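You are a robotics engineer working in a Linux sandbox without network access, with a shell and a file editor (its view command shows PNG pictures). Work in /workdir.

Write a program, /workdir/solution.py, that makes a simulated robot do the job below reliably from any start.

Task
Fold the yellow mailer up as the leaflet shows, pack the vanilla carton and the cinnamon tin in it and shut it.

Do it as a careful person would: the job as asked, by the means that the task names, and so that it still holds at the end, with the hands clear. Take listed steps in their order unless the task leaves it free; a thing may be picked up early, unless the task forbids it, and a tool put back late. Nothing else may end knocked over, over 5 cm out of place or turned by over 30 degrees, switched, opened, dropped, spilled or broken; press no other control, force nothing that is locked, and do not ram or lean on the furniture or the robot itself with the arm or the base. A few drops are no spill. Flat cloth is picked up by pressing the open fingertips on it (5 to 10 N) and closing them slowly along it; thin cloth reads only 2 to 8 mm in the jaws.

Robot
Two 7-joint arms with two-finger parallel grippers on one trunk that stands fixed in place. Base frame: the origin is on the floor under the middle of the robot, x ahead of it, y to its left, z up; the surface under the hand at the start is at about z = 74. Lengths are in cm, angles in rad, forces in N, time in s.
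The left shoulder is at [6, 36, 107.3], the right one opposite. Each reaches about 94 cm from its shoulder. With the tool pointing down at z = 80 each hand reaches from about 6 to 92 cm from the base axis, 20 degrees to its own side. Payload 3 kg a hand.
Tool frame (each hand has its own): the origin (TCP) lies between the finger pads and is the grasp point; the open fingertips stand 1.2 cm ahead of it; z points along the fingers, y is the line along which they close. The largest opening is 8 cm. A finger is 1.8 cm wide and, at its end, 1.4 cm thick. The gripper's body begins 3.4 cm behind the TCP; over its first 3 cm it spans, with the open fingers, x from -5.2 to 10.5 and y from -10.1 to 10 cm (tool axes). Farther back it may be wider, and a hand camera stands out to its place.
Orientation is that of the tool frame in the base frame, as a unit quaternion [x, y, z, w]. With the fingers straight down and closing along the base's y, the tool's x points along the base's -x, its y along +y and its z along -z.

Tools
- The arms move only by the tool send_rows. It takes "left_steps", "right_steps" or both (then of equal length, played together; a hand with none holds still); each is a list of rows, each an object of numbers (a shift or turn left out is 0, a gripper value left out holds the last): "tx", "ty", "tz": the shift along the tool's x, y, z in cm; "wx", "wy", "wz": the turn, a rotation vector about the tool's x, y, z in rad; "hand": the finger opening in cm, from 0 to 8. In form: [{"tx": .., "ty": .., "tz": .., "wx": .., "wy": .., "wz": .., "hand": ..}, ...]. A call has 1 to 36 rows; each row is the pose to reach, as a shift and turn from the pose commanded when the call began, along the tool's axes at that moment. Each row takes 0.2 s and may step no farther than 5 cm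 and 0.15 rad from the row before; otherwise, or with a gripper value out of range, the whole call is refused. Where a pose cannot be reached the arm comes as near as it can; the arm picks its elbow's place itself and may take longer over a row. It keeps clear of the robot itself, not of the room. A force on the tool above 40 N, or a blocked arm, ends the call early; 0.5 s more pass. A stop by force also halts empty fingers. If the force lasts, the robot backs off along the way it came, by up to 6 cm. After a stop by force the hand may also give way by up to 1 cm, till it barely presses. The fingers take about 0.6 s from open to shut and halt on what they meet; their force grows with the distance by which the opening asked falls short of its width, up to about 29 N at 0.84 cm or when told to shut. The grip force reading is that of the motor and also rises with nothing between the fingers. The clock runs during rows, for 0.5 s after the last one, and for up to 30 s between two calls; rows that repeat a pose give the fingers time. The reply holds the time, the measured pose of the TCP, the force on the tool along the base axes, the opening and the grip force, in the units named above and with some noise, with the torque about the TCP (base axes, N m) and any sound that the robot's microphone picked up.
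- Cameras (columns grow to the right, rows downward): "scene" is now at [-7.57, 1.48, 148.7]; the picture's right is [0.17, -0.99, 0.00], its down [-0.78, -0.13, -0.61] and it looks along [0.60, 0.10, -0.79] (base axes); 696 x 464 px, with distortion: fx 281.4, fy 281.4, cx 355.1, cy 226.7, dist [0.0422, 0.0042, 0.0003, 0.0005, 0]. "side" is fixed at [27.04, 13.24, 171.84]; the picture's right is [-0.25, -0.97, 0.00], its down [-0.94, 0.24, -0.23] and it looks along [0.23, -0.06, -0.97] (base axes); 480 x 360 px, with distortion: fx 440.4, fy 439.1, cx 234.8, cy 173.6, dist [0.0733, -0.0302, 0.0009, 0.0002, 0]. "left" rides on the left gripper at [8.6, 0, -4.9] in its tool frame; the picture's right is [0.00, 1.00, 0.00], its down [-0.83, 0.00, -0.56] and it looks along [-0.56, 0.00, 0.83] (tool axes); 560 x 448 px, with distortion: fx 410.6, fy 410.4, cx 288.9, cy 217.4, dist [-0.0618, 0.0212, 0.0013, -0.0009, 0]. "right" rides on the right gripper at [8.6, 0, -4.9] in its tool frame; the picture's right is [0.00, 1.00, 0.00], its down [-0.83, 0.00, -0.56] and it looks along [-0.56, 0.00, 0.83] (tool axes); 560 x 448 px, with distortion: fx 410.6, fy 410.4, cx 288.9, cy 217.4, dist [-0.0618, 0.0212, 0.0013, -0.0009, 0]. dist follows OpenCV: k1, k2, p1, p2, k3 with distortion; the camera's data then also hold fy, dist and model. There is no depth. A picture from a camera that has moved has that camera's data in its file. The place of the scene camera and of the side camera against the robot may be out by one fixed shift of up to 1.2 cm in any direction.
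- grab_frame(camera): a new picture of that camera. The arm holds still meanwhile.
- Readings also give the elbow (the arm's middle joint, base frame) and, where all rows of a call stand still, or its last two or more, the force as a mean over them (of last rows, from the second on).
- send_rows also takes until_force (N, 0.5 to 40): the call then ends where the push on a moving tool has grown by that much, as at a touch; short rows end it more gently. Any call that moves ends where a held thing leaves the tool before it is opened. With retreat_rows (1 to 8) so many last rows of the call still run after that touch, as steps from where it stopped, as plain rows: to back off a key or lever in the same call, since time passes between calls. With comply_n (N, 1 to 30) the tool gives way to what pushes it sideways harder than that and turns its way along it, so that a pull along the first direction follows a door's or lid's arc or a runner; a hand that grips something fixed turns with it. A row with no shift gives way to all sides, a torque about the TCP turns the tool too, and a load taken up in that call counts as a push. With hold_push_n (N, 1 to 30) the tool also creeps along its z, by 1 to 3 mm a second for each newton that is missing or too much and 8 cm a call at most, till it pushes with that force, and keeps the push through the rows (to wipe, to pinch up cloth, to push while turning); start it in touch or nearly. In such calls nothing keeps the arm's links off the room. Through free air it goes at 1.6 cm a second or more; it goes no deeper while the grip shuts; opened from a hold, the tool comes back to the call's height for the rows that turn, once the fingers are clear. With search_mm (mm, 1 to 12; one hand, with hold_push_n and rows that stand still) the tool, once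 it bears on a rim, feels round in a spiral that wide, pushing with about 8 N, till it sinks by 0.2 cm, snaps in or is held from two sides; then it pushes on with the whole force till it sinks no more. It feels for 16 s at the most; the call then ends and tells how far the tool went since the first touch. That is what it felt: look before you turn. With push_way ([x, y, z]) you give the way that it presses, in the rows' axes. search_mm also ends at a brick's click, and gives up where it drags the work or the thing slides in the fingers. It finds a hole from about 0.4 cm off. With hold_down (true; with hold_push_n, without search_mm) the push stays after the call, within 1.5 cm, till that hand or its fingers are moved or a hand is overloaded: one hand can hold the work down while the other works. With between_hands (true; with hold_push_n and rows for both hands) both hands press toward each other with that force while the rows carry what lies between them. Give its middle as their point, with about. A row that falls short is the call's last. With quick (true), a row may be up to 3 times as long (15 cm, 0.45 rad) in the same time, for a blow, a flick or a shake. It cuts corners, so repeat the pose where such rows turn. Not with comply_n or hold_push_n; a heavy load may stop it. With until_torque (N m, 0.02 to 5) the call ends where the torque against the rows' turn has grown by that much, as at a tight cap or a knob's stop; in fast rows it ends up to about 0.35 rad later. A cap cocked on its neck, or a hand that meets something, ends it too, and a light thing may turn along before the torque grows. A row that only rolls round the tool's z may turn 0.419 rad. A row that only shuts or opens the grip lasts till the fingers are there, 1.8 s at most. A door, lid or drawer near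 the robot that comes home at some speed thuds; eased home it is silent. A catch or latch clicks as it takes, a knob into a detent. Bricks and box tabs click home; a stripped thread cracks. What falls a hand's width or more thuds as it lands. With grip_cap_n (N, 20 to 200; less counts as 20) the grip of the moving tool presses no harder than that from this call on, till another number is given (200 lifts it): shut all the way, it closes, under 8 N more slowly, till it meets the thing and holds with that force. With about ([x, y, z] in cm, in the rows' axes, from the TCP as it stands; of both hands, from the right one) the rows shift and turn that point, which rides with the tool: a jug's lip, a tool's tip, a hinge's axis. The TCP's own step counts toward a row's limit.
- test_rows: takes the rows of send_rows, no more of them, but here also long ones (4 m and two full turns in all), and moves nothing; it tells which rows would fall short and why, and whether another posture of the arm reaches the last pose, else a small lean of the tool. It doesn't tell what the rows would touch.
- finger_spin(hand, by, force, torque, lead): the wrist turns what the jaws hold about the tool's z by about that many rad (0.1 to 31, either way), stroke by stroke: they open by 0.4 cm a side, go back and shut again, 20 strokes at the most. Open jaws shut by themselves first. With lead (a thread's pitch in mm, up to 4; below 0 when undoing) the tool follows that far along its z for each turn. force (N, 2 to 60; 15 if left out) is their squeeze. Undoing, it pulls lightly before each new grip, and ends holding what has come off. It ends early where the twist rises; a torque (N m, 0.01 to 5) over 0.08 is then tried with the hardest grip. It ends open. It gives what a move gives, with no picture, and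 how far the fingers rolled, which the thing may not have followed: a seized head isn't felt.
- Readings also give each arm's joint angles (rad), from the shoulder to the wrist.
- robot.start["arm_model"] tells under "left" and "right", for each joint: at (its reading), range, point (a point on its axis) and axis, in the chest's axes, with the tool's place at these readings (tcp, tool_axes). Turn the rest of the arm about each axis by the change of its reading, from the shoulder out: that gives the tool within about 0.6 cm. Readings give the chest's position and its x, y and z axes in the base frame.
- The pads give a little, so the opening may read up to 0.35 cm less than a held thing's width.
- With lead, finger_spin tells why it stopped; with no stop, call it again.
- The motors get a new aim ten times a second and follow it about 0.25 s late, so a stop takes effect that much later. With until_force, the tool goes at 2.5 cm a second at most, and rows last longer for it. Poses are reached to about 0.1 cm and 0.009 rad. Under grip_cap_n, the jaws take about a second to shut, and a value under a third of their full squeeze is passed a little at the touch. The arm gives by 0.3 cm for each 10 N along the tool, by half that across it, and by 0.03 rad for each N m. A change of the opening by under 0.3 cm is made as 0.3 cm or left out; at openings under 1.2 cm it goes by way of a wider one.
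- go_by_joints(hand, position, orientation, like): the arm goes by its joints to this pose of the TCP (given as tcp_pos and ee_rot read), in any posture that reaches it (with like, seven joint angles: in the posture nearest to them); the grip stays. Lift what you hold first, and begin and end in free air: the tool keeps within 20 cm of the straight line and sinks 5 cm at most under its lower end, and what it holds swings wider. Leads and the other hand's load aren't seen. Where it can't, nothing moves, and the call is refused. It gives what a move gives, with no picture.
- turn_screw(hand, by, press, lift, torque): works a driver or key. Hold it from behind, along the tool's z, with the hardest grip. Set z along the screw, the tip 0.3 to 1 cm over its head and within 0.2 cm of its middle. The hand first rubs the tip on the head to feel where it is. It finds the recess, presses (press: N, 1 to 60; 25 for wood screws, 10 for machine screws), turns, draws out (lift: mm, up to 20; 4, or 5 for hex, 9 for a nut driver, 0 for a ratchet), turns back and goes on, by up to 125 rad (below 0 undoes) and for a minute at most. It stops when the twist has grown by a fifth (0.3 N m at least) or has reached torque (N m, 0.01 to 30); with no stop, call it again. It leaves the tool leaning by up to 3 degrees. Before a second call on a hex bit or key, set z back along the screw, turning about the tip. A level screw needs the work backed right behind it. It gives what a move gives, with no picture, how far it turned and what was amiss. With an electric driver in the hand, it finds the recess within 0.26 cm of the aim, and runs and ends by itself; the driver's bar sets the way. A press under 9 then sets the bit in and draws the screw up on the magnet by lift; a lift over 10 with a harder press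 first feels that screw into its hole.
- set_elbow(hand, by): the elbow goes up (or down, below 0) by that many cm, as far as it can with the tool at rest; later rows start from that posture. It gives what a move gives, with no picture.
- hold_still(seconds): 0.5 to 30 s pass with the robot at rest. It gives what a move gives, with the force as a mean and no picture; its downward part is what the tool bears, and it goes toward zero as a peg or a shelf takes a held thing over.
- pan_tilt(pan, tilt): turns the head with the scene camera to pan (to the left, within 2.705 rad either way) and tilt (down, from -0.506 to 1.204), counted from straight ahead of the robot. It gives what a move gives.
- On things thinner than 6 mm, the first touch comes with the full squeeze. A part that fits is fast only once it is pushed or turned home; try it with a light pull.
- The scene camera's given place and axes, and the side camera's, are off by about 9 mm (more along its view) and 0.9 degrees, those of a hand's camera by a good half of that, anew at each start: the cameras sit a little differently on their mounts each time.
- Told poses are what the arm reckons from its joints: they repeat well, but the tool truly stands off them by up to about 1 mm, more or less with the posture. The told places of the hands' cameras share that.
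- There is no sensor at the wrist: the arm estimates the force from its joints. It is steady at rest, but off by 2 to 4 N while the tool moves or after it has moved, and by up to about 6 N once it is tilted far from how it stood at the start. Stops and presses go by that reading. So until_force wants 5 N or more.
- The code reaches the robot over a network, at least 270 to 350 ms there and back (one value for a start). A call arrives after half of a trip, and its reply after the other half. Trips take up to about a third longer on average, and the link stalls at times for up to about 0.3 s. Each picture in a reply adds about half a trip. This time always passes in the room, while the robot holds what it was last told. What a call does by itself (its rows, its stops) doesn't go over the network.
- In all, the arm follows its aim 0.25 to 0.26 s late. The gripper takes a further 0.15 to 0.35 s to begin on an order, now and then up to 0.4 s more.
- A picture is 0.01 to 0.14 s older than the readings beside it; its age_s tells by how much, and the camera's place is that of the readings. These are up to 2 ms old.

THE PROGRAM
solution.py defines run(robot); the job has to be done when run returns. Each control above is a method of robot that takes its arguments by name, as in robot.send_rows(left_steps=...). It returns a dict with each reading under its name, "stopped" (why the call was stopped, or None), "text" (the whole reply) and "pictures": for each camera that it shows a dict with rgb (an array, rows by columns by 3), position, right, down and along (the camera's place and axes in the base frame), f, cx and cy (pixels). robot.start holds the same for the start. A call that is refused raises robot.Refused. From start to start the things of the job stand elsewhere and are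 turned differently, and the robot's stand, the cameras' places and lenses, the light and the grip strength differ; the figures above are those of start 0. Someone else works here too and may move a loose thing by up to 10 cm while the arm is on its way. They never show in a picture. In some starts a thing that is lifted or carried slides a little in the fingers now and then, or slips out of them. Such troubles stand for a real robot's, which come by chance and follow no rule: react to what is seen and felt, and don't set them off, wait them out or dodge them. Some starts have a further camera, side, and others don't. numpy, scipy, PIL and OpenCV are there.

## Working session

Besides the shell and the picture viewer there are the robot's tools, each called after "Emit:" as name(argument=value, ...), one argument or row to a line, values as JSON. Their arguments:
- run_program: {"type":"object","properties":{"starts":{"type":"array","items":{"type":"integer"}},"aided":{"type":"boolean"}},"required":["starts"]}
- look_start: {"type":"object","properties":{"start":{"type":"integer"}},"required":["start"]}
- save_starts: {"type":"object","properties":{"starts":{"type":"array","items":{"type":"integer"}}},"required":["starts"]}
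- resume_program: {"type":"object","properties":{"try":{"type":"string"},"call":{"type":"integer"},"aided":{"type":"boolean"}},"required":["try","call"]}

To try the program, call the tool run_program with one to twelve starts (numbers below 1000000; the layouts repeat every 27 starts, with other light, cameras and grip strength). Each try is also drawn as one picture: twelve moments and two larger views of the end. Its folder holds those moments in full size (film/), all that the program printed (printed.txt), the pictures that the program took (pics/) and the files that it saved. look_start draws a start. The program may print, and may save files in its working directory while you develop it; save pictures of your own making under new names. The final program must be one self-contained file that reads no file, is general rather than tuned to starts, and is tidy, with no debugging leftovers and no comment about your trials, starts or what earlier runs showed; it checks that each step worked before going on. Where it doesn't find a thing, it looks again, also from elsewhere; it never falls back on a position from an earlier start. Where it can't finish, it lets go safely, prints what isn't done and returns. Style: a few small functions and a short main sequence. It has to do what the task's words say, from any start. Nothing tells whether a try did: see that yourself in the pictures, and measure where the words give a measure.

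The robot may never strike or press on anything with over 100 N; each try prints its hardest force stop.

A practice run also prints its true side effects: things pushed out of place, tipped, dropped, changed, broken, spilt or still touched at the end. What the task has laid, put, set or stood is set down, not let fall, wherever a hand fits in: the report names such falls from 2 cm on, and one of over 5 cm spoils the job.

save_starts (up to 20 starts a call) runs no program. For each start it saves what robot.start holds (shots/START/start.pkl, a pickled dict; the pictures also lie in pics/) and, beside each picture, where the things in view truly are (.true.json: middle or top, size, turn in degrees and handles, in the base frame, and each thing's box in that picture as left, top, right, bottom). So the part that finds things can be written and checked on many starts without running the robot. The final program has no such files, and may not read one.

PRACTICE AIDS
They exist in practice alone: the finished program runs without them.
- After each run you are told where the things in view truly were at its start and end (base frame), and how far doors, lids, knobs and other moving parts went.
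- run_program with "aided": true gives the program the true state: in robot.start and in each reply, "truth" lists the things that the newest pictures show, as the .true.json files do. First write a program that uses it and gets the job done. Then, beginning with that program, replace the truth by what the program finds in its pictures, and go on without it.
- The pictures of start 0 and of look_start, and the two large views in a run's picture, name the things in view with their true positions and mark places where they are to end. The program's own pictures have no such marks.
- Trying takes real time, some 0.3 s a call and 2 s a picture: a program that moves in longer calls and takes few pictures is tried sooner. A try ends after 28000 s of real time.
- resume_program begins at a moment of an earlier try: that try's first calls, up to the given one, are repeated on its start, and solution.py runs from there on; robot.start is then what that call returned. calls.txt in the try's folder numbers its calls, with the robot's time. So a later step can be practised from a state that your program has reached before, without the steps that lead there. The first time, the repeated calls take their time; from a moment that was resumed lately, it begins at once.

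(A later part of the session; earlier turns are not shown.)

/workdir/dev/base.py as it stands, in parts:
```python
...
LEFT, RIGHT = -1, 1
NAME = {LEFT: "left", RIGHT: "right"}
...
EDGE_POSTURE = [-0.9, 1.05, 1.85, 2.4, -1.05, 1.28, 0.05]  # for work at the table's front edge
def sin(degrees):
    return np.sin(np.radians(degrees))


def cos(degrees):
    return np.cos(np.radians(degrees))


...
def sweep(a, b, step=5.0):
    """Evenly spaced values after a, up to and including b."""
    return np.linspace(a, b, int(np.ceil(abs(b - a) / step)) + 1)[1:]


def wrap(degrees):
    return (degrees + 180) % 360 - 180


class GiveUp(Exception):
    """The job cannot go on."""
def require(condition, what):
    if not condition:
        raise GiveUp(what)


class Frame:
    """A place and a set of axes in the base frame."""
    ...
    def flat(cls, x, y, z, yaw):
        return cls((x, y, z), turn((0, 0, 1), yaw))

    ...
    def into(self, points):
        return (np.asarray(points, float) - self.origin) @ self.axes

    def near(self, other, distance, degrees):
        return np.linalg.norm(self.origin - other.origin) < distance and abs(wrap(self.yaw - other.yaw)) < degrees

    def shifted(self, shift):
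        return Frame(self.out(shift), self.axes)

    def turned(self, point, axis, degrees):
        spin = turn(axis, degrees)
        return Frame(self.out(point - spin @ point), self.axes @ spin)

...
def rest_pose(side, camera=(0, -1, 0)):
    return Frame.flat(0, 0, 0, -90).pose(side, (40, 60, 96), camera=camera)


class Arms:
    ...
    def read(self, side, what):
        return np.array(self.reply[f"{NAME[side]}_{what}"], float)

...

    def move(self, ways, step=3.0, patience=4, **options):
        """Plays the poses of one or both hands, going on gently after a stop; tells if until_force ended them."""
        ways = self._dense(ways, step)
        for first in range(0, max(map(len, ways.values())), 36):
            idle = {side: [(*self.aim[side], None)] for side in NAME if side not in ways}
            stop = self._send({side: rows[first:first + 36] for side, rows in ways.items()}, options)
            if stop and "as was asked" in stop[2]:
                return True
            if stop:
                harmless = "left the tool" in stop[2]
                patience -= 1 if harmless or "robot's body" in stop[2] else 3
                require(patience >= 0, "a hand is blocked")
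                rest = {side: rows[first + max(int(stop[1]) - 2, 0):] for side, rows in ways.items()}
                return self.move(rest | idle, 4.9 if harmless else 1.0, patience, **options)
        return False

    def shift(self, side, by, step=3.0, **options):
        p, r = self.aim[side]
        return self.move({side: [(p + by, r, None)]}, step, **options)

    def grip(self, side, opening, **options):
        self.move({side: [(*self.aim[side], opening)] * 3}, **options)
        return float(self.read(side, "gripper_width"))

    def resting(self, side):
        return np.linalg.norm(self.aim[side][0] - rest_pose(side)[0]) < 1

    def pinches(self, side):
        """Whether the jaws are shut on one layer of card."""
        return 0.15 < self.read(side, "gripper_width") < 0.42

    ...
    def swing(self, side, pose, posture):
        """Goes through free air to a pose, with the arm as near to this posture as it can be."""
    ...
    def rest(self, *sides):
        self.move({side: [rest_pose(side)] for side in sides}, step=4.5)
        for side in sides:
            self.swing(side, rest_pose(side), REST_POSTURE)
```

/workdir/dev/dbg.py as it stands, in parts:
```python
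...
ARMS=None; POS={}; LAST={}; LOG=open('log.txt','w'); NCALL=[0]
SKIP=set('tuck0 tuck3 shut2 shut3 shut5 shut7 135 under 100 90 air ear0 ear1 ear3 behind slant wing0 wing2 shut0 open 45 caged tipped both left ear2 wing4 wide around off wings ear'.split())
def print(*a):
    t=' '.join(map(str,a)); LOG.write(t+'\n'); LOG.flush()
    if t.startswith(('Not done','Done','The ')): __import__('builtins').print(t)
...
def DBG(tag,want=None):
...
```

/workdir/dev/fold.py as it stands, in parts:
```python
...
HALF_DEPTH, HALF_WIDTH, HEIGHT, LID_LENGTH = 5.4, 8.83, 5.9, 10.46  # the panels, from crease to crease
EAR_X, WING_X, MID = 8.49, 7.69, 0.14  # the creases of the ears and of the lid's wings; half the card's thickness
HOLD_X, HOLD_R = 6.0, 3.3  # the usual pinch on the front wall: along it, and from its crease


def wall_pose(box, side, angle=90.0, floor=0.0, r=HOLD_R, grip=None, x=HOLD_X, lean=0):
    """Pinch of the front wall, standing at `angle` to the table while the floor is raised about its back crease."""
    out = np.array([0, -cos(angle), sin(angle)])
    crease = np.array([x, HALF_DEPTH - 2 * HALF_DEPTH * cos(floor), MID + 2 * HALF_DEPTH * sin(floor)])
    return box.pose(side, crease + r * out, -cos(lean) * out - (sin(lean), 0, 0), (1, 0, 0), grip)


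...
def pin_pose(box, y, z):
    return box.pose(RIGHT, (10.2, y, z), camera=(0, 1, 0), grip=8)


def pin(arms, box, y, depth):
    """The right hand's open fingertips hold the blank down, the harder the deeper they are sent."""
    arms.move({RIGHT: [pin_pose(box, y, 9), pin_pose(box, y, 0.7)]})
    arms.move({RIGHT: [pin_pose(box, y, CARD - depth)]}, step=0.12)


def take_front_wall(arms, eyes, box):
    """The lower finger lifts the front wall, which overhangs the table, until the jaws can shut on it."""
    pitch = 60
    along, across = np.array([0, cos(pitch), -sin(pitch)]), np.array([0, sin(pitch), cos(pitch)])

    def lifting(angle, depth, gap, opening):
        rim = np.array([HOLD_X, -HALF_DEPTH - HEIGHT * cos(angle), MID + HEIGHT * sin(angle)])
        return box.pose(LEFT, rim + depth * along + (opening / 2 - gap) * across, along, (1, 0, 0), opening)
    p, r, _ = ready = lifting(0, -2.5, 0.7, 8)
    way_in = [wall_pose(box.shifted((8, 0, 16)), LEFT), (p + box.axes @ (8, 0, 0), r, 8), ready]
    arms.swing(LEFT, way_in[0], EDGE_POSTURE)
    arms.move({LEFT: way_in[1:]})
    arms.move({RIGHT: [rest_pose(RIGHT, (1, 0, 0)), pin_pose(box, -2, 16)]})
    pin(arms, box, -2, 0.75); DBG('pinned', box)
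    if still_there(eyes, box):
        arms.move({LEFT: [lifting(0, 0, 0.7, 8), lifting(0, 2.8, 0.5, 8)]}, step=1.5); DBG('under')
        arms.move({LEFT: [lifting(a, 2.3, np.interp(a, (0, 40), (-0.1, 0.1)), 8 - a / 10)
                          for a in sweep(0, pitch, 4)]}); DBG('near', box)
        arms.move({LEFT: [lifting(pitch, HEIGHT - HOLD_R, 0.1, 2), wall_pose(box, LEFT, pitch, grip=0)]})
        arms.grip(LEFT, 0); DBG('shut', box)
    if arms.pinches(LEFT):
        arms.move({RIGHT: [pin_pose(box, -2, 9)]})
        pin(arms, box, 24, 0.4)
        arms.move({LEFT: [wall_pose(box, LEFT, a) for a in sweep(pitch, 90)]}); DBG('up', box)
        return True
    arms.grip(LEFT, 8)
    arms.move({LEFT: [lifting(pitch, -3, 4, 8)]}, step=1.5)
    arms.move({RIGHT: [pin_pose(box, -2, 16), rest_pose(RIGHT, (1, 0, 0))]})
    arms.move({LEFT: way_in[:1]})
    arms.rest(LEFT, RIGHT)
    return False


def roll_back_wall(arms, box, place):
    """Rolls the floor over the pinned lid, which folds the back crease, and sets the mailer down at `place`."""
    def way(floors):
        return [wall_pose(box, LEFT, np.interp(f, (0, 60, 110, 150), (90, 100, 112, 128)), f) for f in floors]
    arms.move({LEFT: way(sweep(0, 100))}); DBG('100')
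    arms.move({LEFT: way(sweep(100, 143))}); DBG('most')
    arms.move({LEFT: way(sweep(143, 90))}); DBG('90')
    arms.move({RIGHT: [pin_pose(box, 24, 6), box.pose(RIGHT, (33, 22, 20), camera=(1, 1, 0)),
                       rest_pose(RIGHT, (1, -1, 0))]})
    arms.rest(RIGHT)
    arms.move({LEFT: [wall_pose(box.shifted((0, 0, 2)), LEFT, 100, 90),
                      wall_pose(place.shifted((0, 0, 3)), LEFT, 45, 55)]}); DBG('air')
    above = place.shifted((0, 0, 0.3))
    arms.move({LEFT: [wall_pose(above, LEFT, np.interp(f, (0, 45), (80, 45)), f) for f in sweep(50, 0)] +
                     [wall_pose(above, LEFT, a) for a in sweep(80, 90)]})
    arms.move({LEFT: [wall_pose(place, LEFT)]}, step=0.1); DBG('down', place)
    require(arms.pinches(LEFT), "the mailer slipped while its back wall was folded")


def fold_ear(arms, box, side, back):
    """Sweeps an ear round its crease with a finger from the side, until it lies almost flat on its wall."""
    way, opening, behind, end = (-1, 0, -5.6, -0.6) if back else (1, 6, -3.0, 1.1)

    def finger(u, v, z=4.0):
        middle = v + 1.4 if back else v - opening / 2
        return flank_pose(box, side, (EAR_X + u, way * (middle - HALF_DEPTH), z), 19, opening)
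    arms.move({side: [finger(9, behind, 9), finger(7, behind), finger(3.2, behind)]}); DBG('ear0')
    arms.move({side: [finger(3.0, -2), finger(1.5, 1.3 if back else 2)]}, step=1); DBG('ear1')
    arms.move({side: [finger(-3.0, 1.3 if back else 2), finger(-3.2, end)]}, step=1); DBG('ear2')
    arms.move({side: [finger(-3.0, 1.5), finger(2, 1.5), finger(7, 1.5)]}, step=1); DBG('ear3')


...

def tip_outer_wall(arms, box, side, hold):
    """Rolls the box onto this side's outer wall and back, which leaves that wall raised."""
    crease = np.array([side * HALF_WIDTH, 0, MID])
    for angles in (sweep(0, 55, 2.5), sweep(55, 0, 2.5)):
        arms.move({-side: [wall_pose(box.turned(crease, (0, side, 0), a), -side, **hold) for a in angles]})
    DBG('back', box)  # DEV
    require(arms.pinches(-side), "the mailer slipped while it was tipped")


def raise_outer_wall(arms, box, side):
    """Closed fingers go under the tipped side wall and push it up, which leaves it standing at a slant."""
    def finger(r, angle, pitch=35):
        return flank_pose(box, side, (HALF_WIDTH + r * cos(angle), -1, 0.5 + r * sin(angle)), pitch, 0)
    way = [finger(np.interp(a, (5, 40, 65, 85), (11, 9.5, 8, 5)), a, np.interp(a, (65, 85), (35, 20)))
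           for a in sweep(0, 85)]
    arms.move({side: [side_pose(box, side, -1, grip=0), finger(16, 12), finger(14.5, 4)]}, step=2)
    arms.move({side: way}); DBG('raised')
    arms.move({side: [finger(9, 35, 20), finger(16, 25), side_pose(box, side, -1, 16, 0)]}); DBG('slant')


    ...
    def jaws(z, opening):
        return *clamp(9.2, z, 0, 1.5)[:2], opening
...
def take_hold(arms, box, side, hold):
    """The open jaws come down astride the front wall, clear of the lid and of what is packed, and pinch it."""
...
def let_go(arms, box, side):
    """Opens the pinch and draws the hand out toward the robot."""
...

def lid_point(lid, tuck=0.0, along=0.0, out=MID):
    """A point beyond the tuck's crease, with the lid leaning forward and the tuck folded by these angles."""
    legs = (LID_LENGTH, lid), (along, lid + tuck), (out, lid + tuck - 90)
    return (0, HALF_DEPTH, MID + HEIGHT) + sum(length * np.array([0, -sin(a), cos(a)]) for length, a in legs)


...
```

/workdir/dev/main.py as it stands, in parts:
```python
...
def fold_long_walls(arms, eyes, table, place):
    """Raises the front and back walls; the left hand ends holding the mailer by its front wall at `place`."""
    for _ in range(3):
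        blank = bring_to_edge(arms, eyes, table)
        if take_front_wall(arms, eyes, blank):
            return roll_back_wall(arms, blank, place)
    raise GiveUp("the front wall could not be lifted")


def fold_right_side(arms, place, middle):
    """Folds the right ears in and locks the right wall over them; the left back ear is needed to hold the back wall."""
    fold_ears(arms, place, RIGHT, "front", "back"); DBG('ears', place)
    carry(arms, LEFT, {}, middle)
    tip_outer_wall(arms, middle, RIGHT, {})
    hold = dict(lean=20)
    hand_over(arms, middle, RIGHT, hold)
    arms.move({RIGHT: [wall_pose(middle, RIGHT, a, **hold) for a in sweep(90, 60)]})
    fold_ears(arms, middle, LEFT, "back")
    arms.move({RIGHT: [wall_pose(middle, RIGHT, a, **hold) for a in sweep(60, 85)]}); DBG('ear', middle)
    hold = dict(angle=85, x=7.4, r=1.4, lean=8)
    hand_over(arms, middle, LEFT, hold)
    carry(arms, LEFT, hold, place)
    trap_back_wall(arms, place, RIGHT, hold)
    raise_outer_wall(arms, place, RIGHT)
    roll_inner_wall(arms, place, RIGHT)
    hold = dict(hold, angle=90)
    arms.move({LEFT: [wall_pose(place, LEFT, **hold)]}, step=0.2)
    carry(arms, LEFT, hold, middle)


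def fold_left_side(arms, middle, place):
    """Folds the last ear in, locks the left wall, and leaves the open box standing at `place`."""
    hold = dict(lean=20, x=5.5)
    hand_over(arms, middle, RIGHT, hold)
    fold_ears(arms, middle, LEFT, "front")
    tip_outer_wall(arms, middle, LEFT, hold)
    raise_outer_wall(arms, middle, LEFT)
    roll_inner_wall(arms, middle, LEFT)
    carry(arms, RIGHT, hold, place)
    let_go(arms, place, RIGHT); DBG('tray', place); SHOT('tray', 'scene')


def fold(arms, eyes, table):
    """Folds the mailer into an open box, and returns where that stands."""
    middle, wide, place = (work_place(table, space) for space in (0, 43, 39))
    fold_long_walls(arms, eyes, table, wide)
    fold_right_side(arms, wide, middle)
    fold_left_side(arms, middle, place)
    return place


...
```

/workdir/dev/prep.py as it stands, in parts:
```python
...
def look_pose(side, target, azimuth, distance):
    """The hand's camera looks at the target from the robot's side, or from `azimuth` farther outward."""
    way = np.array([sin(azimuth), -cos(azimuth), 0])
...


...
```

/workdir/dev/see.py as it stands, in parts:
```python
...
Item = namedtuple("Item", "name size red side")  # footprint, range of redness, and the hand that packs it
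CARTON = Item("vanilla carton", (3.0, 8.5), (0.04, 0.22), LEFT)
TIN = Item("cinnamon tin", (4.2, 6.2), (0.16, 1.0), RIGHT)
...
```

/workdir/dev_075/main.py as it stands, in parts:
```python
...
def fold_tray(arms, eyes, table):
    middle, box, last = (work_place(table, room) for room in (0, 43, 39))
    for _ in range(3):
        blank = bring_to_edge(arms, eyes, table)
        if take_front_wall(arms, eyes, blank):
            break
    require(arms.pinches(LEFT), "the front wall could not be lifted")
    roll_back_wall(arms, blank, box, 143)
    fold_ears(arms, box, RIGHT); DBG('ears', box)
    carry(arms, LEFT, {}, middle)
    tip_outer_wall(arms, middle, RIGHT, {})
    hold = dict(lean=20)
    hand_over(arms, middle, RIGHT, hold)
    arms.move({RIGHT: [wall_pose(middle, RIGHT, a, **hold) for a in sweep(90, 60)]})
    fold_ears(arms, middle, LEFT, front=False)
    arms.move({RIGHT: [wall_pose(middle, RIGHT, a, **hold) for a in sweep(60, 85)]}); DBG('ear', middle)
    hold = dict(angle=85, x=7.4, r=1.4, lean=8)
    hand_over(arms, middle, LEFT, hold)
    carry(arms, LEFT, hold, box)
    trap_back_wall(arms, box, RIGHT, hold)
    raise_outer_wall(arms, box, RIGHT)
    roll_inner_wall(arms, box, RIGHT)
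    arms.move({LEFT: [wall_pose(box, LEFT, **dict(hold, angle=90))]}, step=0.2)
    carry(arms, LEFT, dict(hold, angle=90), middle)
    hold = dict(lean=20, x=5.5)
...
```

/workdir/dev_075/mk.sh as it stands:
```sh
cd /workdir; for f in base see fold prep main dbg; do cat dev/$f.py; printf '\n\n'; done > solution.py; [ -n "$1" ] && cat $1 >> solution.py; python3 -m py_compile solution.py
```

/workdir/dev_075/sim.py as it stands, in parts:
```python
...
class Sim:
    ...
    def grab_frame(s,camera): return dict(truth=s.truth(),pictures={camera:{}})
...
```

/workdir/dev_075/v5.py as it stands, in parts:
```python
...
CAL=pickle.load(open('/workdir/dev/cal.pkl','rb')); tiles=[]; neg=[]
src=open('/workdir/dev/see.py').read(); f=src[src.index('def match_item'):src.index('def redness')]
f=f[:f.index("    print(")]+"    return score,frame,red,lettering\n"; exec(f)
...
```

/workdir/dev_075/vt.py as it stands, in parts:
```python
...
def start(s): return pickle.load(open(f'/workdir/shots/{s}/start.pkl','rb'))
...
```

```bash
cd /workdir; cat runs/075_start1*/log.txt | head -120 | cut -c1-170 | grep -v -E '^   item' | sed -n 12,70p; cat dev/loc.py; sed -n 1,60p dev/sim.py | cut -c1-220
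```

```text
   blank share 0.68
136 blank err 0.18 0.17 yaw -0.3  L 0,0,0 0.0 R 1,1,0 0.0 
   slide {-1: (-1, 'wing', (1, 0, 0)), 1: (1, 'front', (0, -1, 0))} 22
   still [ 0.07 -0.04] -0.5 0.64
158 slid err 0.24 0.79 yaw 0.2  L -2,0,0 0.0 R 0,-1,2 0.0 
   blank share 0.77
171 blank err -0.19 0.13 yaw 0.1  L 0,0,1 0.0 R 0,-1,0 0.0 
   slide {-1: (-1, 'rear', (1, 0, 0)), 1: (1, 'front', (1, 0, 0))} 4
   still [0.01 0.01] -0.2 0.69
192 slid err 0.00 0.45 yaw 1.0  L 2,1,0 0.0 R -3,0,0 0.0 
   blank share 0.79
202 blank err -0.25 0.07 yaw -0.6  L 0,-1,-1 0.0 R 0,-2,0 0.0 
   pick cinnamon tin -26.0 -28 4.2
   blank share 0.81
232 blank err -0.26 0.07 yaw -0.6  L 0,-1,1 0.0 R 0,0,0 8.0  [cinnamo 68.4 -25.0 74.8 y-2 t0]
252 pinned err -0.26 0.07 yaw -0.6  L 1,0,-1 7.95 R -3,-5,19 8.0 
   still [ 0.   -0.05] -0.2 0.46
258 near err -0.35 0.37 yaw -1.6 fw=53.4 L -1,0,-2 2.1 R 0,-2,20 8.0 
262 shut err -0.36 0.17 yaw -0.6 fw=57.9 L 3,1,2 0.3 R 0,-1,19 8.0 
271 up err -0.36 0.17 yaw -0.6 fw=88.1 L 2,0,7 0.3 R -3,-3,6 7.97 
279 most 54.8 0.5 77.8 y-88 t138 bw=137.6 fw=-11.6 L 6,-3,17 0.3 R -1,1,5 8.0 
298 down err -0.40 0.10 yaw -0.5 bw=58.9 fw=89.0 l=3 L 0,-1,6 0.3 R 0,1,0 8.0 
329 ears err -0.50 0.00 yaw -0.5 bw=65.7 rbe=77 rfe=83 L 1,0,4 0.3 R 1,0,-1 6.0 
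336 back err -0.40 0.10 yaw 0.0 row=22 L 0,-3,6 0.3 R 1,0,0 6.0 
354 handed err -0.40 0.10 yaw 0.0  L 1,-1,-1 3.0 R 1,0,0 0.3 
396 handed err -0.40 0.10 yaw 0.0 fw=83.9 lbe=82 row=17 L 0,-1,2 0.3 R -1,0,0 3.0 
405 pushed 50.0 -1.2 74.2 y-90 t0 bw=88.8 L -1,0,0 0.3 R 1,0,-2 7.95 
408 trapped 50.0 -1.2 74.2 y-90 t0 bw=87.5 fw=91.0 L -5,0,9 0.3 R 1,-1,-1 7.92 
419 raised 50.2 -1.2 74.2 y-90 t0 bw=86.6 rbe=89 rfe=89 row=88 L -2,1,10 0.3 R 0,-2,-1 0.0 
437 170 50.2 -1.3 74.2 y-89 t1 riw=90 L 2,-4,10 0.3 R -1,6,0 2.05 
442 squeezed 50.2 -1.5 74.5 y-90 t2 riw=110 L 0,-2,10 0.3 R -2,5,-5 0.95 
  ~ 447.1 heard: click, click
447 pressed 50.2 -1.4 74.1 y-90 t0 riw=100 L 0,-5,7 0.3 R -2,1,16 0.95 
452 seated 50.2 -1.3 74.1 y-90 t0 riw=87 L -1,-3,7 0.3 R -2,-1,17 3.05 
460 out err -0.20 0.20 yaw -0.5 rwt=92 L -1,-1,10 0.3 R -1,0,0 3.05 
479 handed err -0.30 0.10 yaw 0.0 bw=87.6 fw=89.6 L 0,0,-1 3.0 R 0,1,-1 0.3 
505 back err -0.50 0.00 yaw 0.0 lfe=85 low=21 L 0,0,0 6.0 R -1,-1,2 0.3 
515 raised 50.1 -1.8 74.3 y-91 t1 lbe=90 low=90 L -2,5,1 0.0 R 0,-3,0 0.3 
533 170 50.1 -1.7 74.2 y-90 t0  L 1,4,3 2.17 R 1,-4,0 0.3 
  ! 534.8  ['stopped in row 3 (left hand): the held thing left the tool; the commanded pose is now the measured one']
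540 squeezed 50.0 -1.7 74.5 y-90 t2  L 2,4,-3 0.95 R -1,-6,3 0.3 
  ~ 544.3 heard: click, click
544 pressed 50.1 -1.9 74.1 y-90 t0 bw=88.6 L -2,9,20 0.95 R -2,-6,-1 0.3 
549 seated 50.0 -1.7 74.2 y-90 t0 bw=89.3 L -2,0,16 2.95 R 0,1,-2 0.3 
557 out err -0.30 0.00 yaw 0.0 lwt=91 L 0,-2,1 2.95 R 0,-1,-2 0.3 
565 up err -0.30 0.00 yaw 0.0  L 1,0,0 2.95 R 1,0,0 7.97 
573 tray err -0.30 0.00 yaw 0.0  L 0,-2,0 2.95 R -1,0,-1 7.97 
   pick vanilla carton -90.0 0.0 2.9
   box [ 0.02 -0.22] 0.9 share 0.92 False False
586 found err -0.28 -0.22 yaw -0.9 liw=88 L 0,1,2 2.9 R -1,0,0 7.97 
594 lowered 50.0 -1.7 74.1 y-90 t0  L 1,0,1 2.9 R 0,0,-1 7.97  [vanilla 50.5 1.1 75.5 y0 t6]
604 packed 50.0 -1.7 74.1 y-90 t0  L 0,-2,1 3.9 R -1,0,0 7.97 
   box [0.01 0.  ] 0.1 share 0.89 True False
604 found err -0.27 -0.21 yaw -1.0  L 0,-2,1 3.9 R -1,0,0 7.97 
   pick cinnamon tin -92.0 0.0 4.15
   box [-0.02  0.  ] -0.0 share 0.92 True False
618 found err -0.29 -0.21 yaw -1.0  L 1,-1,0 3.9 R 1,-1,1 4.15 
626 lowered 50.0 -1.7 74.1 y-90 t0  L 0,0,0 3.9 R -1,-1,-1 4.15  [cinnamo 50.4 -5.1 75.6 y1 t6]
634 packed 50.0 -1.8 74.1 y-90 t0  L 1,-1,0 3.9 R -1,0,-1 5.15 
import sys; sys.path.insert(0,'/workdir/dev')
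from sim import *
for f in ('base','fold'): exec(open(f'/workdir/dev/{f}.py').read())
S=None; arms=None; SNAP=True
def DBG(tag):
    T=S.truth(); m=T[0]; r=S.reply()
    print(tag,m['centre'],m['yaw'],m['tilt'],{''.join(w[0] for w in t['name'].split()[2:]):round(t['now']) for t in T if abs(t.get('now',0))>2},'L',r['left_contact_force'],r['left_gripper_width'],'R',r['right_contact_force'],r['right_gripper_width'],*S.locked); S.report()
    if SNAP: S.snap(tag)
def begin(load=None,**kw):
    global S,arms
    S=Sim(**kw)
    if load: S.load(f'/workdir/dev/{load}.st')
    arms=Arms(S)
    for s in NAME: arms.aim[s]=S.aim(NAME[s])
    return S,arms
"""My own rough model of the mailer and two floating hands, for designing motions."""
import numpy as np, mujoco, cv2, pickle, sys
from scipy.spatial import ConvexHull
from scipy.spatial.transform import Rotation as Rot
sys.path.insert(0,'/workdir/dev'); import kin
T=0.14
def mir(P,sx,sy=1): return [(x*sx,y*sy) for x,y in P]
def rectp(x0,x1,y0,y1): return [(x0,y0),(x1,y0),(x1,y1),(x0,y1)]
EAR=[(8.5,5.72),(13.2,5.72),(13.5,6.0),(13.5,9.8),(11,11.1),(8.5,11.15)]
WING=[(7.7,11.5),(8.6,11.7),(10,12.5),(11.5,14),(12.4,15.3),(12.8,16.5),(12.8,19.3),(7.7,21.25)]
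TUCK=[(-7.3,21.78),(7.3,21.78),(7.3,25),(6.7,26.4),(5.3,27),(-5.3,27),(-6.7,26.4),(-7.3,25)]
PAN={'floor':(None,None,None,rectp(-8.82,8.82,-5.39,5.39),0),
 'front wall':('floor',(0,-5.4),(-1,0,0),rectp(-8.48,8.48,-11.3,-5.41),17),
 'back wall':('floor',(0,5.4),(1,0,0),rectp(-8.48,8.48,5.41,11.3),17),
 'lid':('back wall',(0,11.31),(1,0,0),rectp(-7.68,7.68,11.32,21.76),15.4),
 'tuck flap':('lid',(0,21.77),(1,0,0),TUCK,14.6)}
for n,s in (('left',-1),('right',1)):
    ax=(0,-s,0)
    PAN[n+' front ear']=('front wall',(8.49*s,0),ax,mir(EAR,s,-1),5.4)
    PAN[n+' back ear']=('back wall',(8.49*s,0),ax,mir(EAR,s),5.4)
    PAN[n+' lid wing']=('lid',(7.69*s,0),ax,mir(WING,s),9.8)
    PAN[n+' outer wall']=('floor',(8.83*s,0),ax,mir(rectp(8.84,14.72,-5.55,5.55),s),11)
    PAN[n+' wall top']=(n+' outer wall',(14.734*s,0),ax,mir(rectp(14.74,15.4,-5.15,5.15),s),10.3)
    PAN[n+' inner wall']=(n+' wall top',(15.413*s,0),ax,mir([(15.42,-5.1),(21.15,-4.9),(21.15,4.9),(15.42,5.1)],s),10.2)
def box(x0,x1,y0,y1,z0,z1): return [(x,y,z) for x in (x0,x1) for y in (y0,y1) for z in (z0,z1)]
def ring(r,z0,z1,cx=0): return [(cx+r*np.cos(a),r*np.sin(a),z) for a in np.arange(12)*np.pi/6 for z in (z0,z1)]
HAND={'body':box(-1.5,1.5,-9.3,9.3,-3.6,-3.7)+box(-2.8,2.8,-10.2,10.2,-6,-11),'bb':box(-5.2,-2.8,-1.8,1.8,-4.8,-8.8),
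 'cam':[(x,y,z) for x,z in ((7.3,-6.2),(9.3,-4.7),(10.9,-7),(9,-8.5)) for y in (-1.8,1.8)],
 'arm':[(x,y,z) for x,z in ((3,-8.4),(3,-9.4),(8.3,-7.5),(8,-6.6)) for y in (-.6,.6)],'wrist':ring(4.5,-11.5,-24)}
FING={'pad':box(-.9,.9,0,1.4,-.6,1.2),'sl':box(-1,1,.05,1.4,-.6,-.61)+box(-1.05,1.05,1.2,2.65,-2.6,-3.7)}
def fmt(v): return ' '.join('%g'%x for x in np.ravel(v))
class Sim:
    class Refused(Exception): pass
    def __init__(s,x=44.9,y=-6.1,yaw=-90,edge=38.5,mu=0.55,K=0.0118,items=(),rev=45):
        s.rev=np.radians(rev); s.meshes={}
        def geom(n,V,extra):
            V=s.meshes[n]=np.array(V,float)/100
            if len(V)==8 and all(len(set(V[:,k].round(6)))==2 for k in range(3)): return f'<geom name="{n}" type="box" pos="{fmt(V.mean(0))}" size="{fmt(np.ptp(V,axis=0)/2)}" {extra}/>'
            return f'<geom name="{n}" type="mesh" mesh="{n}" {extra}/>'
        def body(n):
            par,piv,ax,P,L=PAN[n]; V=[(a,b,z) for a,b in P for z in (-T,T)]
            j='<freejoint name="free"/>' if par is None else f'<joint name="{n}" pos="{piv[0]/100} {piv[1]/100} 0" axis="{fmt(ax)}" stiffness="{K*L}" damping="{K*L*0.02}" armature="2e-5" range="-30 178"/>'
            pos='' if par else f'pos="{x/100} {y/100} {(74+T)/100}" euler="0 0 {yaw}"'
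            return f'<body name="{n}" {pos}>{j}'+geom(n,V,f'density="160" friction="{mu}"')+''.join(body(c) for c in PAN if PAN[c][0]==n)+'</body>'
        w=body('floor')+geom('table',box(edge,edge+60,-70,45,70,74),f'friction="{mu}"'); act=eq=''
        for n,(a,b,c),p,yw,m in items:
            w+=f'<body name="{n}" pos="{p[0]/100} {p[1]/100} {(74+c/2)/100}" euler="0 0 {yw}"><freejoint/>'+geom(n,box(-a/2,a/2,-b/2,b/2,-c/2,c/2),f'mass="{m}" friction="{mu}"')+'</body>'
        for h,hy in (('left',.35),('right',-.35)):
            w+=f'<body name="{h}m" mocap="true" pos="0.55 {hy} 1.05" quat="0 0 1 0"><site name="{h}m"/></body><body name="{h}" pos="0.55 {hy} 1.05" quat="0 0 1 0" gravcomp="1"><freejoint/><site name="{h}"/><inertial pos=
            w+=''.join(geom(h+':'+n,V,'friction=".5"') for n,V in HAND.items())
            for f,sg in (('p',1),('n',-1)):
                w+=f'<body name="{h}{f}" gravcomp="1"><joint name="{h}{f}" type="slide" axis="0 {sg} 0" range="-.002 .041" damping="60"/><inertial pos="0 0 0" mass=".1" diaginertia="1e-4 1e-4 1e-4"/>'
                w+=''.join(geom(h+':'+n+f,np.array(V)*[1,sg,1],f'friction="{1.0 if n=="pad" else .5}" condim="4"') for n,V in FING.items())+'</body>'
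                act+=f'<position name="{h}{f}" joint="{h}{f}" kp="7000" forcerange="-29 29"/>'
            w+='</body>'; eq+=f'<joint joint1="{h}p" joint2="{h}n" solref=".003 1"/>'
            for i,(k,d) in enumerate(((6600,160),(6600,160),(3300,115),(33,1.1),(33,1.1),(33,1.1))):
                act+=f'<position name="{h}{i}" site="{h}" refsite="{h}m" gear="{fmt(np.eye(6)[i])}" kp="{k}" kv="{d}"/>'
        assets=''.join(f'<mesh name="{n}" vertex="{fmt(V)}" inertia="convex"/>' for n,V in s.meshes.items())
        ex=''.join(f'<exclude body1="floor" body2="{n} inner wall"/><exclude body1="{n} outer wall" body2="{n} inner wall"/>' for n in ('left','right'))
        s.m=mujoco.MjModel.from_xml_string(f'<mujoco><option timestep=".001" integrator="implicitfast" cone="elliptic" impratio="10" noslip_iterations="3"><flag multiccd="enable"/></option><default><geom solref=".003 1" 
```

```bash
cd /workdir; for r in 052_start54 052_start59 058_start81; do echo == $r; grep -E -A3 -B1 ' (down|back) err' runs/$r/log.txt | cut -c1-190 | head -16; done; sed -n 60,181p dev/sim.py | cut -c1-200 | grep -n -E 'def ' 
```

```text
== 052_start54
  ! 263.0  ['left hand out of reach, approached as far as the arm can: row 1 (row 1: joint 3, 5, 6, 7 at its end (1 is at the shoulder); short ']
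267 down err -0.31 0.43 yaw 0.0 fw=88.1 L -1,2,30 0.27 R -1,0,-1 7.96 
299 ears err -0.31 0.43 yaw 0.0 rfe=87 L 1,1,25 0.27 R -2,0,0 5.97 
  ! 301.6  ['left hand out of reach, approached as far as the arm can: row 7 (row 7: joint 3, 5, 6 at its end (1 is at the shoulder); short by ']
  ! 302.6  ['left hand out of reach, approached as far as the arm can: row 1 (row 1: joint 3, 5, 6 at its end (1 is at the shoulder); short by ']
  ! 303.7  ['left hand out of reach, approached as far as the arm can: row 1 (row 1: joint 3, 5, 6 at its end (1 is at the shoulder); short by ']
304 back err -6.40 0.30 yaw 3.0 bw=-0.0 L -1,9,24 0.26 R -2,0,0 5.97 
  ! 315.5  ['left hand out of reach, approached as far as the arm can: row 1 (row 1: joint 3, 6 at its end (1 is at the shoulder); short by 2.0']
  ! 316.5  ['left hand out of reach, approached as far as the arm can: row 1 (row 1: joint 3, 6 at its end (1 is at the shoulder); short by 3.6']
320 handed err -19.60 6.20 yaw -32.0  L 0,0,-2 3.04 R 0,1,-1 0.0 
--
452 handed err -11.70 12.00 yaw -81.0  L -2,0,-1 2.99 R -1,1,0 0.0 
479 back err -15.30 12.30 yaw -93.0  L -1,1,-3 6.0 R -1,-1,-2 0.0 
489 raised 59.4 12.0 74.2 y180 t1 rfe=87 L 0,-3,-2 0.0 R -1,-1,-1 0.0 
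509 180 59.2 14.1 74.2 y171 t1 fw=40.4 rfe=76 L 0,2,-2 0.61 R 0,0,0 0.0 
511 loose 59.2 14.1 74.2 y171 t1  L -1,2,-2 1.51 R 0,0,0 0.0 
== 052_start59
242 most 59.8 0.6 77.8 y-89 t138 bw=137.5 fw=-11.9 L 5,-1,10 0.3 R 1,-2,6 7.98 
260 down err -0.39 0.08 yaw 0.0 bw=59.0 fw=88.1 L 0,0,1 0.3 R -1,-1,2 8.02 
292 ears err -0.50 -0.01 yaw 0.0 bw=64.8 rbe=77 rfe=83 L -2,1,0 0.3 R 0,-1,2 6.0 
301 back err -0.40 0.05 yaw 0.0 fw=89.8 L 1,-2,-1 0.27 R 0,1,2 6.0 
317 handed err -0.40 0.05 yaw 0.0 fw=88.4 row=23 L -1,1,1 2.96 R -1,2,1 0.3 
343 ear err -0.40 0.05 yaw 0.0 fw=83.7 lbe=82 row=17 L 0,0,-1 6.04 R -2,-1,1 0.3 
360 handed err -0.40 0.05 yaw 0.0 fw=84.5 L 0,1,2 0.3 R 1,-1,4 3.0 
--
445 handed err -0.30 0.45 yaw 0.0 bw=63.4 fw=85.9 rbe=77 rfe=83 row=50 rwt=40 L -1,-1,-2 3.0 R -2,-2,1 0.23 
472 back err -0.30 0.25 yaw 0.0 lfe=87 low=18 row=46 rwt=44 L 0,0,-2 6.0 R 2,9,30 0.3 
482 raised 55.0 -1.8 74.2 y-90 t0 fw=86.6 lbe=90 lfe=93 low=91 lwt=3 L 2,9,-1 0.0 R 0,6,32 0.27 
502 180 54.9 -1.8 74.1 y-89 t0 lfe=89 liw=112 lwt=38 L -3,-12,6 2.74 R -1,3,31 0.27 
504 loose 55.0 -1.8 74.2 y-90 t0  L 1,-3,-3 2.74 R -1,3,32 0.27 
== 058_start81
  ! 227.2  ['left hand out of reach, approached as far as the arm can: row 1 (row 1: joint 3, 5, 6, 7 at its end (1 is at the shoulder); short by 2.6 cm and 0.017 ']
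232 down err -0.15 0.06 yaw 0.0 bw=0.3 fw=88.9 L 0,0,1 0.26 R -1,0,-2 7.95  [vanilla 61.8 29.1 74.8 y-174 t0]
263 ears err -0.15 0.06 yaw 0.0 rfe=82 L -2,-2,1 0.26 R -1,1,-1 5.97 
  ! 266.7  ['left hand out of reach, approached as far as the arm can: row 8 (row 8: joint 3, 5, 6 at its end (1 is at the shoulder); short by 1.6 cm and 0.017 rad']
  ! 267.7  ['left hand out of reach, approached as far as the arm can: row 1 (row 1: joint 3, 5, 6 at its end (1 is at the shoulder); short by 2.2 cm and 0.035 rad']
  ! 268.8  ['left hand out of reach, approached as far as the arm can: row 1 (row 1: joint 3, 5, 6, 7 at its end (1 is at the shoulder); short by 2.2 cm and 0.122 ']
269 back err -4.60 -0.15 yaw 2.0 fw=88.1 L 1,0,2 0.26 R -1,0,-1 5.97 
Not done: fold the mailer, pack the vanilla carton, pack the cinnamon tin, shut the mailer (the front wall could not be handed over).
  ! 281.6  ['left hand out of reach, approached as far as the arm can: row 2 (row 2: joint 3, 5, 6 at its end (1 is at the shoulder); short by 1.1 cm and 0.017 rad']
15:    def set(s,**kw):
20:    def save(s,f): pickle.dump((s.d.qpos.copy(),s.m.qpos_spring.copy(),s.d.mocap_pos.copy(),s.d.mocap_quat.copy(),s.g,s.gt,s.locked,s.q),open(f,'wb'))
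21:    def load(s,f):
23:    def mid(s,h): return s.m.body(h+'m').mocapid[0]
24:    def aim(s,h): i=s.mid(h); return s.d.mocap_pos[i]*100,Rot.from_quat(np.roll(s.d.mocap_quat[i],-1)).as_matrix()
25:    def setaim(s,h,p,R): i=s.mid(h); s.d.mocap_pos[i]=p/100; s.d.mocap_quat[i]=np.roll(Rot.from_matrix(R).as_quat(),1)
26:    def force(s,h):
35:    def tick(s):
49:    def run(s,t):
51:    def reach(s,h,p,R,like=None):
58:    def send_rows(s,left_steps=None,right_steps=None,until_force=None,**kw):
81:    def go_by_joints(s,hand,position,orientation,**kw):
84:    def hold_still(s,seconds): s.run(min(1,seconds)); return s.reply()
85:    def grab_frame(s,camera): return dict(truth=s.truth(),pictures={camera:{}})
86:    def truth(s):
92:    def reply(s,stop=None):
99:    def report(s):
102:    def render(s,az,el,size=(380,320),scale=7.5,at=(0,2,7)):
118:    def snap(s,tag=''):
121:    def sheet(s,f='/workdir/v/s.png',cols=4):
```

```bash
cd /workdir; mkdir -p dev_v4; cp dev/{base,see,fold,prep,main}.py dev_v4/
python3 - <<'EOF'
import re
def sub(f,a,b):
    s=open(f).read(); assert s.count(a)==1,(f,a,s.count(a)); open(f,'w').write(s.replace(a,b))
sub('dev/base.py','''    def move(self, ways, step=3.0, patience=4, **options):
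        """Plays the poses of one or both hands, going on gently after a stop; tells if until_force ended them."""
''','''    def move(self, ways, step=3.0, patience=4, holder=None, **options):
        """Plays the poses of one or both hands, going on gently after a stop.

        Tells if they were ended early: by until_force, or because the holder has lost its pinch."""
''')
sub('dev/base.py','''            if stop and "as was asked" in stop[2]:
''','''            if stop and ("as was asked" in stop[2] or holder and not self.pinches(holder)):
''')
sub('dev/base.py','4.9 if harmless else 1.0, patience, **options)','4.9 if harmless else 1.0, patience, holder, **options)')
sub('dev/fold.py','''        arms.move({RIGHT: [pin_pose(box, -2, 9)]})
        pin(arms, box, 24, 0.4)
        arms.move({LEFT: [wall_pose(box, LEFT, a) for a in sweep(pitch, 90)]}); DBG('up', box)
        return True
''','''        arms.move({RIGHT: [pin_pose(box, -2, 9)]})
        return True
''')
sub('dev/fold.py','''    pitch = 60
    along, across = np.array([0, cos(pitch), -sin(pitch)]), np.array([0, sin(pitch), cos(pitch)])
''','''    along, across = np.array([0, cos(SLANT), -sin(SLANT)]), np.array([0, sin(SLANT), cos(SLANT)])
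''')
sub('dev/fold.py','sweep(0, pitch, 4)','sweep(0, SLANT, 4)')
sub('dev/fold.py','[lifting(pitch, HEIGHT - HOLD_R, 0.1, 2), wall_pose(box, LEFT, pitch, grip=0)]','[lifting(SLANT, HEIGHT - HOLD_R, 0.1, 2), wall_pose(box, LEFT, SLANT, grip=0)]')
sub('dev/fold.py','lifting(pitch, -3, 4, 8)','lifting(SLANT, -3, 4, 8)')
sub('dev/fold.py','''along it, and from its crease
''','''along it, and from its crease
SLANT = 60  # the least angle of the front wall at which open jaws fit round it
''')
s=open('dev/fold.py').read()
a=s.index('def roll_back_wall'); b=s.index('def fold_ear(')
s=s[:a]+'''def guide(arms, side, poses, **options):
    """Moves the pinched mailer; tells whether it got there and is still in the jaws."""
    return not arms.move({side: poses}, holder=side, **options) and arms.pinches(side)


def land(arms, side, poses):
    """Brings the pinched mailer down on the table; one that has slid in the jaws comes to bear hard on it."""
    landed = guide(arms, side, poses, until_force=20)
    print('   land', landed, arms.read(side, 'contact_force'), (arms.pose(side)[0] - poses[-1][0]).round(2))  # DEV
    return landed and arms.read(side, "contact_force")[2] < 15


def roll_back_wall(arms, lie):
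    """Pins the lid and rolls the floor over it, which folds the back crease; tells whether the pinch held."""
    box, angle, floor = lie

    def wall(f):
        return np.interp(f, (0, 60, 110, 150), (90, 100, 112, 128))
    way_out = [pin_pose(box, 24, 6), box.pose(RIGHT, (33, 22, 20), camera=(1, 1, 0)), rest_pose(RIGHT, (1, -1, 0))]
    if arms.resting(RIGHT):
        arms.move({RIGHT: way_out[:0:-1]})
    pin(arms, box, 24, 0.4)
    held = guide(arms, LEFT, [wall_pose(box, LEFT, a, floor) for a in sweep(angle, wall(floor))]); DBG('up', box)
    for ends in ((floor, 100), (100, 143), (143, 90)):
        held = held and guide(arms, LEFT, [wall_pose(box, LEFT, wall(f), f) for f in sweep(*ends)]); DBG('rolled')
    arms.move({RIGHT: way_out})
    arms.rest(RIGHT)
    return held


def set_down(arms, side, hold, lie, place):
    """Stands the pinched mailer on its floor at `place`, front wall upright; tells whether the pinch held."""
    def pose(box, lift, angle=90, floor=0):
        return wall_pose(box.shifted((0, 0, lift)), side, angle, floor, **hold)
    box, angle, floor = lie
    if floor:
        rolling = [pose(place, 0.3, np.interp(f, (0, 45), (80, 45)), f) for f in sweep(50, 0)]
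        way, last = [pose(box, 2, angle, floor), pose(place, 3, 45, 55), *rolling[:-3]], rolling[-3:]
    else:
        way, last = [pose(box, 0.3, angle), pose(box, 0.3, max(angle, 80)), pose(place, 0.3, max(angle, 80))], []
    done = guide(arms, side, way) and land(arms, side, [*last, pose(place, 0.3), pose(place, 0.15), pose(place, 0)])
    DBG('down', place)  # DEV
    return done


'''+s[b:]
a=s.index('def tip_outer_wall'); b=s.index('def raise_outer_wall')
s=s[:a]+'''def tip_outer_wall(arms, box, side, hold):
    """Rolls the box onto this side's outer wall and back, which leaves that wall raised; tells if the pinch held."""
    def way(start, end):
        crease = np.array([side * HALF_WIDTH, 0, MID])
        return [wall_pose(box.turned(crease, (0, side, 0), a), -side, **hold) for a in sweep(start, end, 2.5)]
    done = guide(arms, -side, way(0, 55)) and guide(arms, -side, way(55, 10)) and land(arms, -side, way(10, 0))
    DBG('back', box)  # DEV
    return done


'''+s[b:]
a=s.index('def lid_point')
s=s[:a]+'''def regain(arms, eyes, near, side, hold):
    """Lets go of a half-folded mailer that has slipped, and pinches its front wall anew; returns how it lies."""
    if arms.pinches(side):
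        eased = dict(hold, angle=SLANT if side == LEFT else 90, lean=hold.get("lean", 0) - 15)
        arms.move({side: [wall_pose(near.shifted((0, 0, 0.7)), side, **eased)]}, step=1, until_force=15); DBG('eased', near)
    else:
        arms.shift(side, (0, 0, 5))
    let_go(arms, near, side); DBG('lost', near)
    box, angle, floor = find_lie(arms, eyes, near)
    if side == LEFT:
        arms.swing(LEFT, wall_pose(box.shifted((8, 0, 22)), LEFT), EDGE_POSTURE)
    take_hold(arms, box, side, dict(hold, angle=max(angle, SLANT), floor=floor))
    return Lie(box, max(angle, SLANT), floor)


def despite_slips(arms, eyes, side, hold, lie, place, step):
    """Does a step that lifts the mailer and ends at `place`, and starts it anew whenever the mailer slips."""
    for _ in range(4):
        if step(lie):
            return
        lie = regain(arms, eyes, place, side, hold)
    raise GiveUp("the mailer keeps slipping in the jaws")


'''+s[a:]
open('dev/fold.py','w').write(s)
sub('dev/see.py','''CARTON = Item(''','''Lie = namedtuple("Lie", "box angle floor")  # of the half-folded mailer, with its front wall's and floor's slopes
CARTON = Item(''')
sub('dev/main.py','''            return roll_back_wall(arms, blank, place)
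    raise GiveUp("the front wall could not be lifted")
''','''            break
    require(arms.pinches(LEFT), "the front wall could not be lifted")
    box = despite_slips(arms, eyes, LEFT, {}, Lie(blank, SLANT, 0), blank, lambda lie: roll_back_wall(arms, lie)).box
    despite_slips(arms, eyes, LEFT, {}, Lie(box, 100, 90), place, lambda lie: set_down(arms, LEFT, {}, lie, place))


def tip(arms, eyes, box, side, hold):
    """Raises an outer wall off the table while the other side's hand holds the mailer."""
    despite_slips(arms, eyes, -side, hold, None, box, lambda lie: (
        (not lie or set_down(arms, -side, hold, lie, box)) and tip_outer_wall(arms, box, side, hold)))
''')
sub('dev/fold.py','''        if step(lie):
            return
''','''        if step(lie):
            return lie
''')
sub('dev/main.py','def fold_right_side(arms, place','def fold_right_side(arms, eyes, place')
sub('dev/main.py','def fold_left_side(arms, middle','def fold_left_side(arms, eyes, middle')
sub('dev/main.py','fold_right_side(arms, wide','fold_right_side(arms, eyes, wide')
sub('dev/main.py','    fold_left_side(arms, middle','    fold_left_side(arms, eyes, middle')
sub('dev/main.py','tip_outer_wall(arms, middle, RIGHT, {})','tip(arms, eyes, middle, RIGHT, {})')
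sub('dev/main.py','tip_outer_wall(arms, middle, LEFT, hold)','tip(arms, eyes, middle, LEFT, hold)')
EOF
cat > dev/x12.py <<'EOF'
# stand-in slips (jaws loosened by the test harness) to exercise the recovery; true state for the pose
import sys
SKIP-= {'around'}
RNG=None; STAGE=[None]; TODO={}; NPIC=[0]
def things(cam):
    r=ARMS.robot.grab_frame(camera=cam); T=r['truth']; return r['pictures'][cam],(T if isinstance(T,list) else T['things'])
def true_lie(T):
    d={t['name']:t for t in T}; m=d['yellow mailer']; f=m['tilt'] if m['tilt']>4 else 0
    box=Frame.flat(*m['centre'][:2],74,m['yaw']).shifted((0,5.4*cos(f)-5.4,0))
    fw=d.get('yellow mailer front wall',{}).get('now')
    return box,fw,f
def collect(arms,eyes,near):
    D={'near':(near.origin,near.axes),'errors':eyes.errors,'stage':STAGE[0]}
    D['scene'],T=things('scene'); T=list(T)
    for side in NAME:
        arms.move({side:[look_pose(side,near.origin,0,48)]},step=4.5); D[NAME[side]],t=things(NAME[side]); T+=t; arms.rest(side)
    D['truth']=T; NPIC[0]+=1; pickle.dump(D,open('lie%d.pkl'%NPIC[0],'wb'))
    return true_lie(T)
if 'find_lie' not in globals():
    def find_lie(arms,eyes,near):
        box,fw,f=collect(arms,eyes,near); print('   lie',near.into(box.origin).round(1),round(wrap(box.yaw-near.yaw),1),fw,f)
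        return Lie(box,f+fw,f)
else:
    _find=find_lie
    def find_lie(arms,eyes,near):
        box,fw,f=collect(arms,eyes,near); lie=_find(arms,eyes,near)
        print('   lie',near.into(box.origin).round(1),round(wrap(box.yaw-near.yaw),1),fw,f,'seen err',box.into(lie.box.origin).round(2),round(wrap(lie.box.yaw-box.yaw),1),round(lie.angle-lie.floor),round(lie.floor))
        return lie
_guide=guide; COUNT={}
def guide(arms,side,poses,**o):
    who=sys._getframe(1).f_code.co_name; key=who+NAME[side][0]; n=COUNT[key]=COUNT.get(key,-1)+1
    plan=TODO.get(key)
    if not plan or plan[0]!=n: return _guide(arms,side,poses,**o)
    STAGE[0]=key; k=max(1,min(len(poses)-1,int(plan[1]*len(poses)))); print('STAND-IN',key,plan,k,len(poses))
    if not _guide(arms,side,poses[:k],**o): return False
    p,r=arms.aim[side]
    if plan[2]=='out':
        arms.grip(side,0.7); arms.shift(side,-3.2*r[:,2],step=1.5); arms.grip(side,0)
        if not arms.pinches(side): return False
    else:
        arms.move({side:[(p,r,0.6),(p,r,0.6),(p,r,0)]},patience=9); arms.grip(side,0); print('   width',arms.read(side,'gripper_width')); DBG('slid')
        if not arms.pinches(side): return False
    return _guide(arms,side,poses[k:],**o)
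_run=run
def run(robot):
    g=np.random.default_rng(int(abs(robot.start['left_tcp_pos'][0]*1e4+robot.start['right_tcp_pos'][1]*1e2)))
    kind=lambda:str(g.choice(['out','out','slide']))
    TODO.update(roll_back_walll=(int(g.integers(1,4)),g.random(),kind()),set_downl=(0,g.random()*0.8,kind()),tip_outer_walll=(int(g.integers(0,2)),0.2+0.6*g.random(),kind()),tip_outer_wallr=(int(g.integers(0,2)),0.2+0.6*g.random(),kind()))
    _run(robot)
if STOP_AFTER_FOLD:=True:
    def pack(*a): raise GiveUp('fold only')
EOF
sh dev/mk.sh dev/x12.py; cat dev/lg.sh
```

```text
sed -E 's/; the commanded.*//; s/stopped in //; s/\(the readings.*//; s/ [0-9.]+ -?[0-9.]+ 7[0-9.]+ y-?[0-9]+ t0//' | cut -c1-${1:-130}
```

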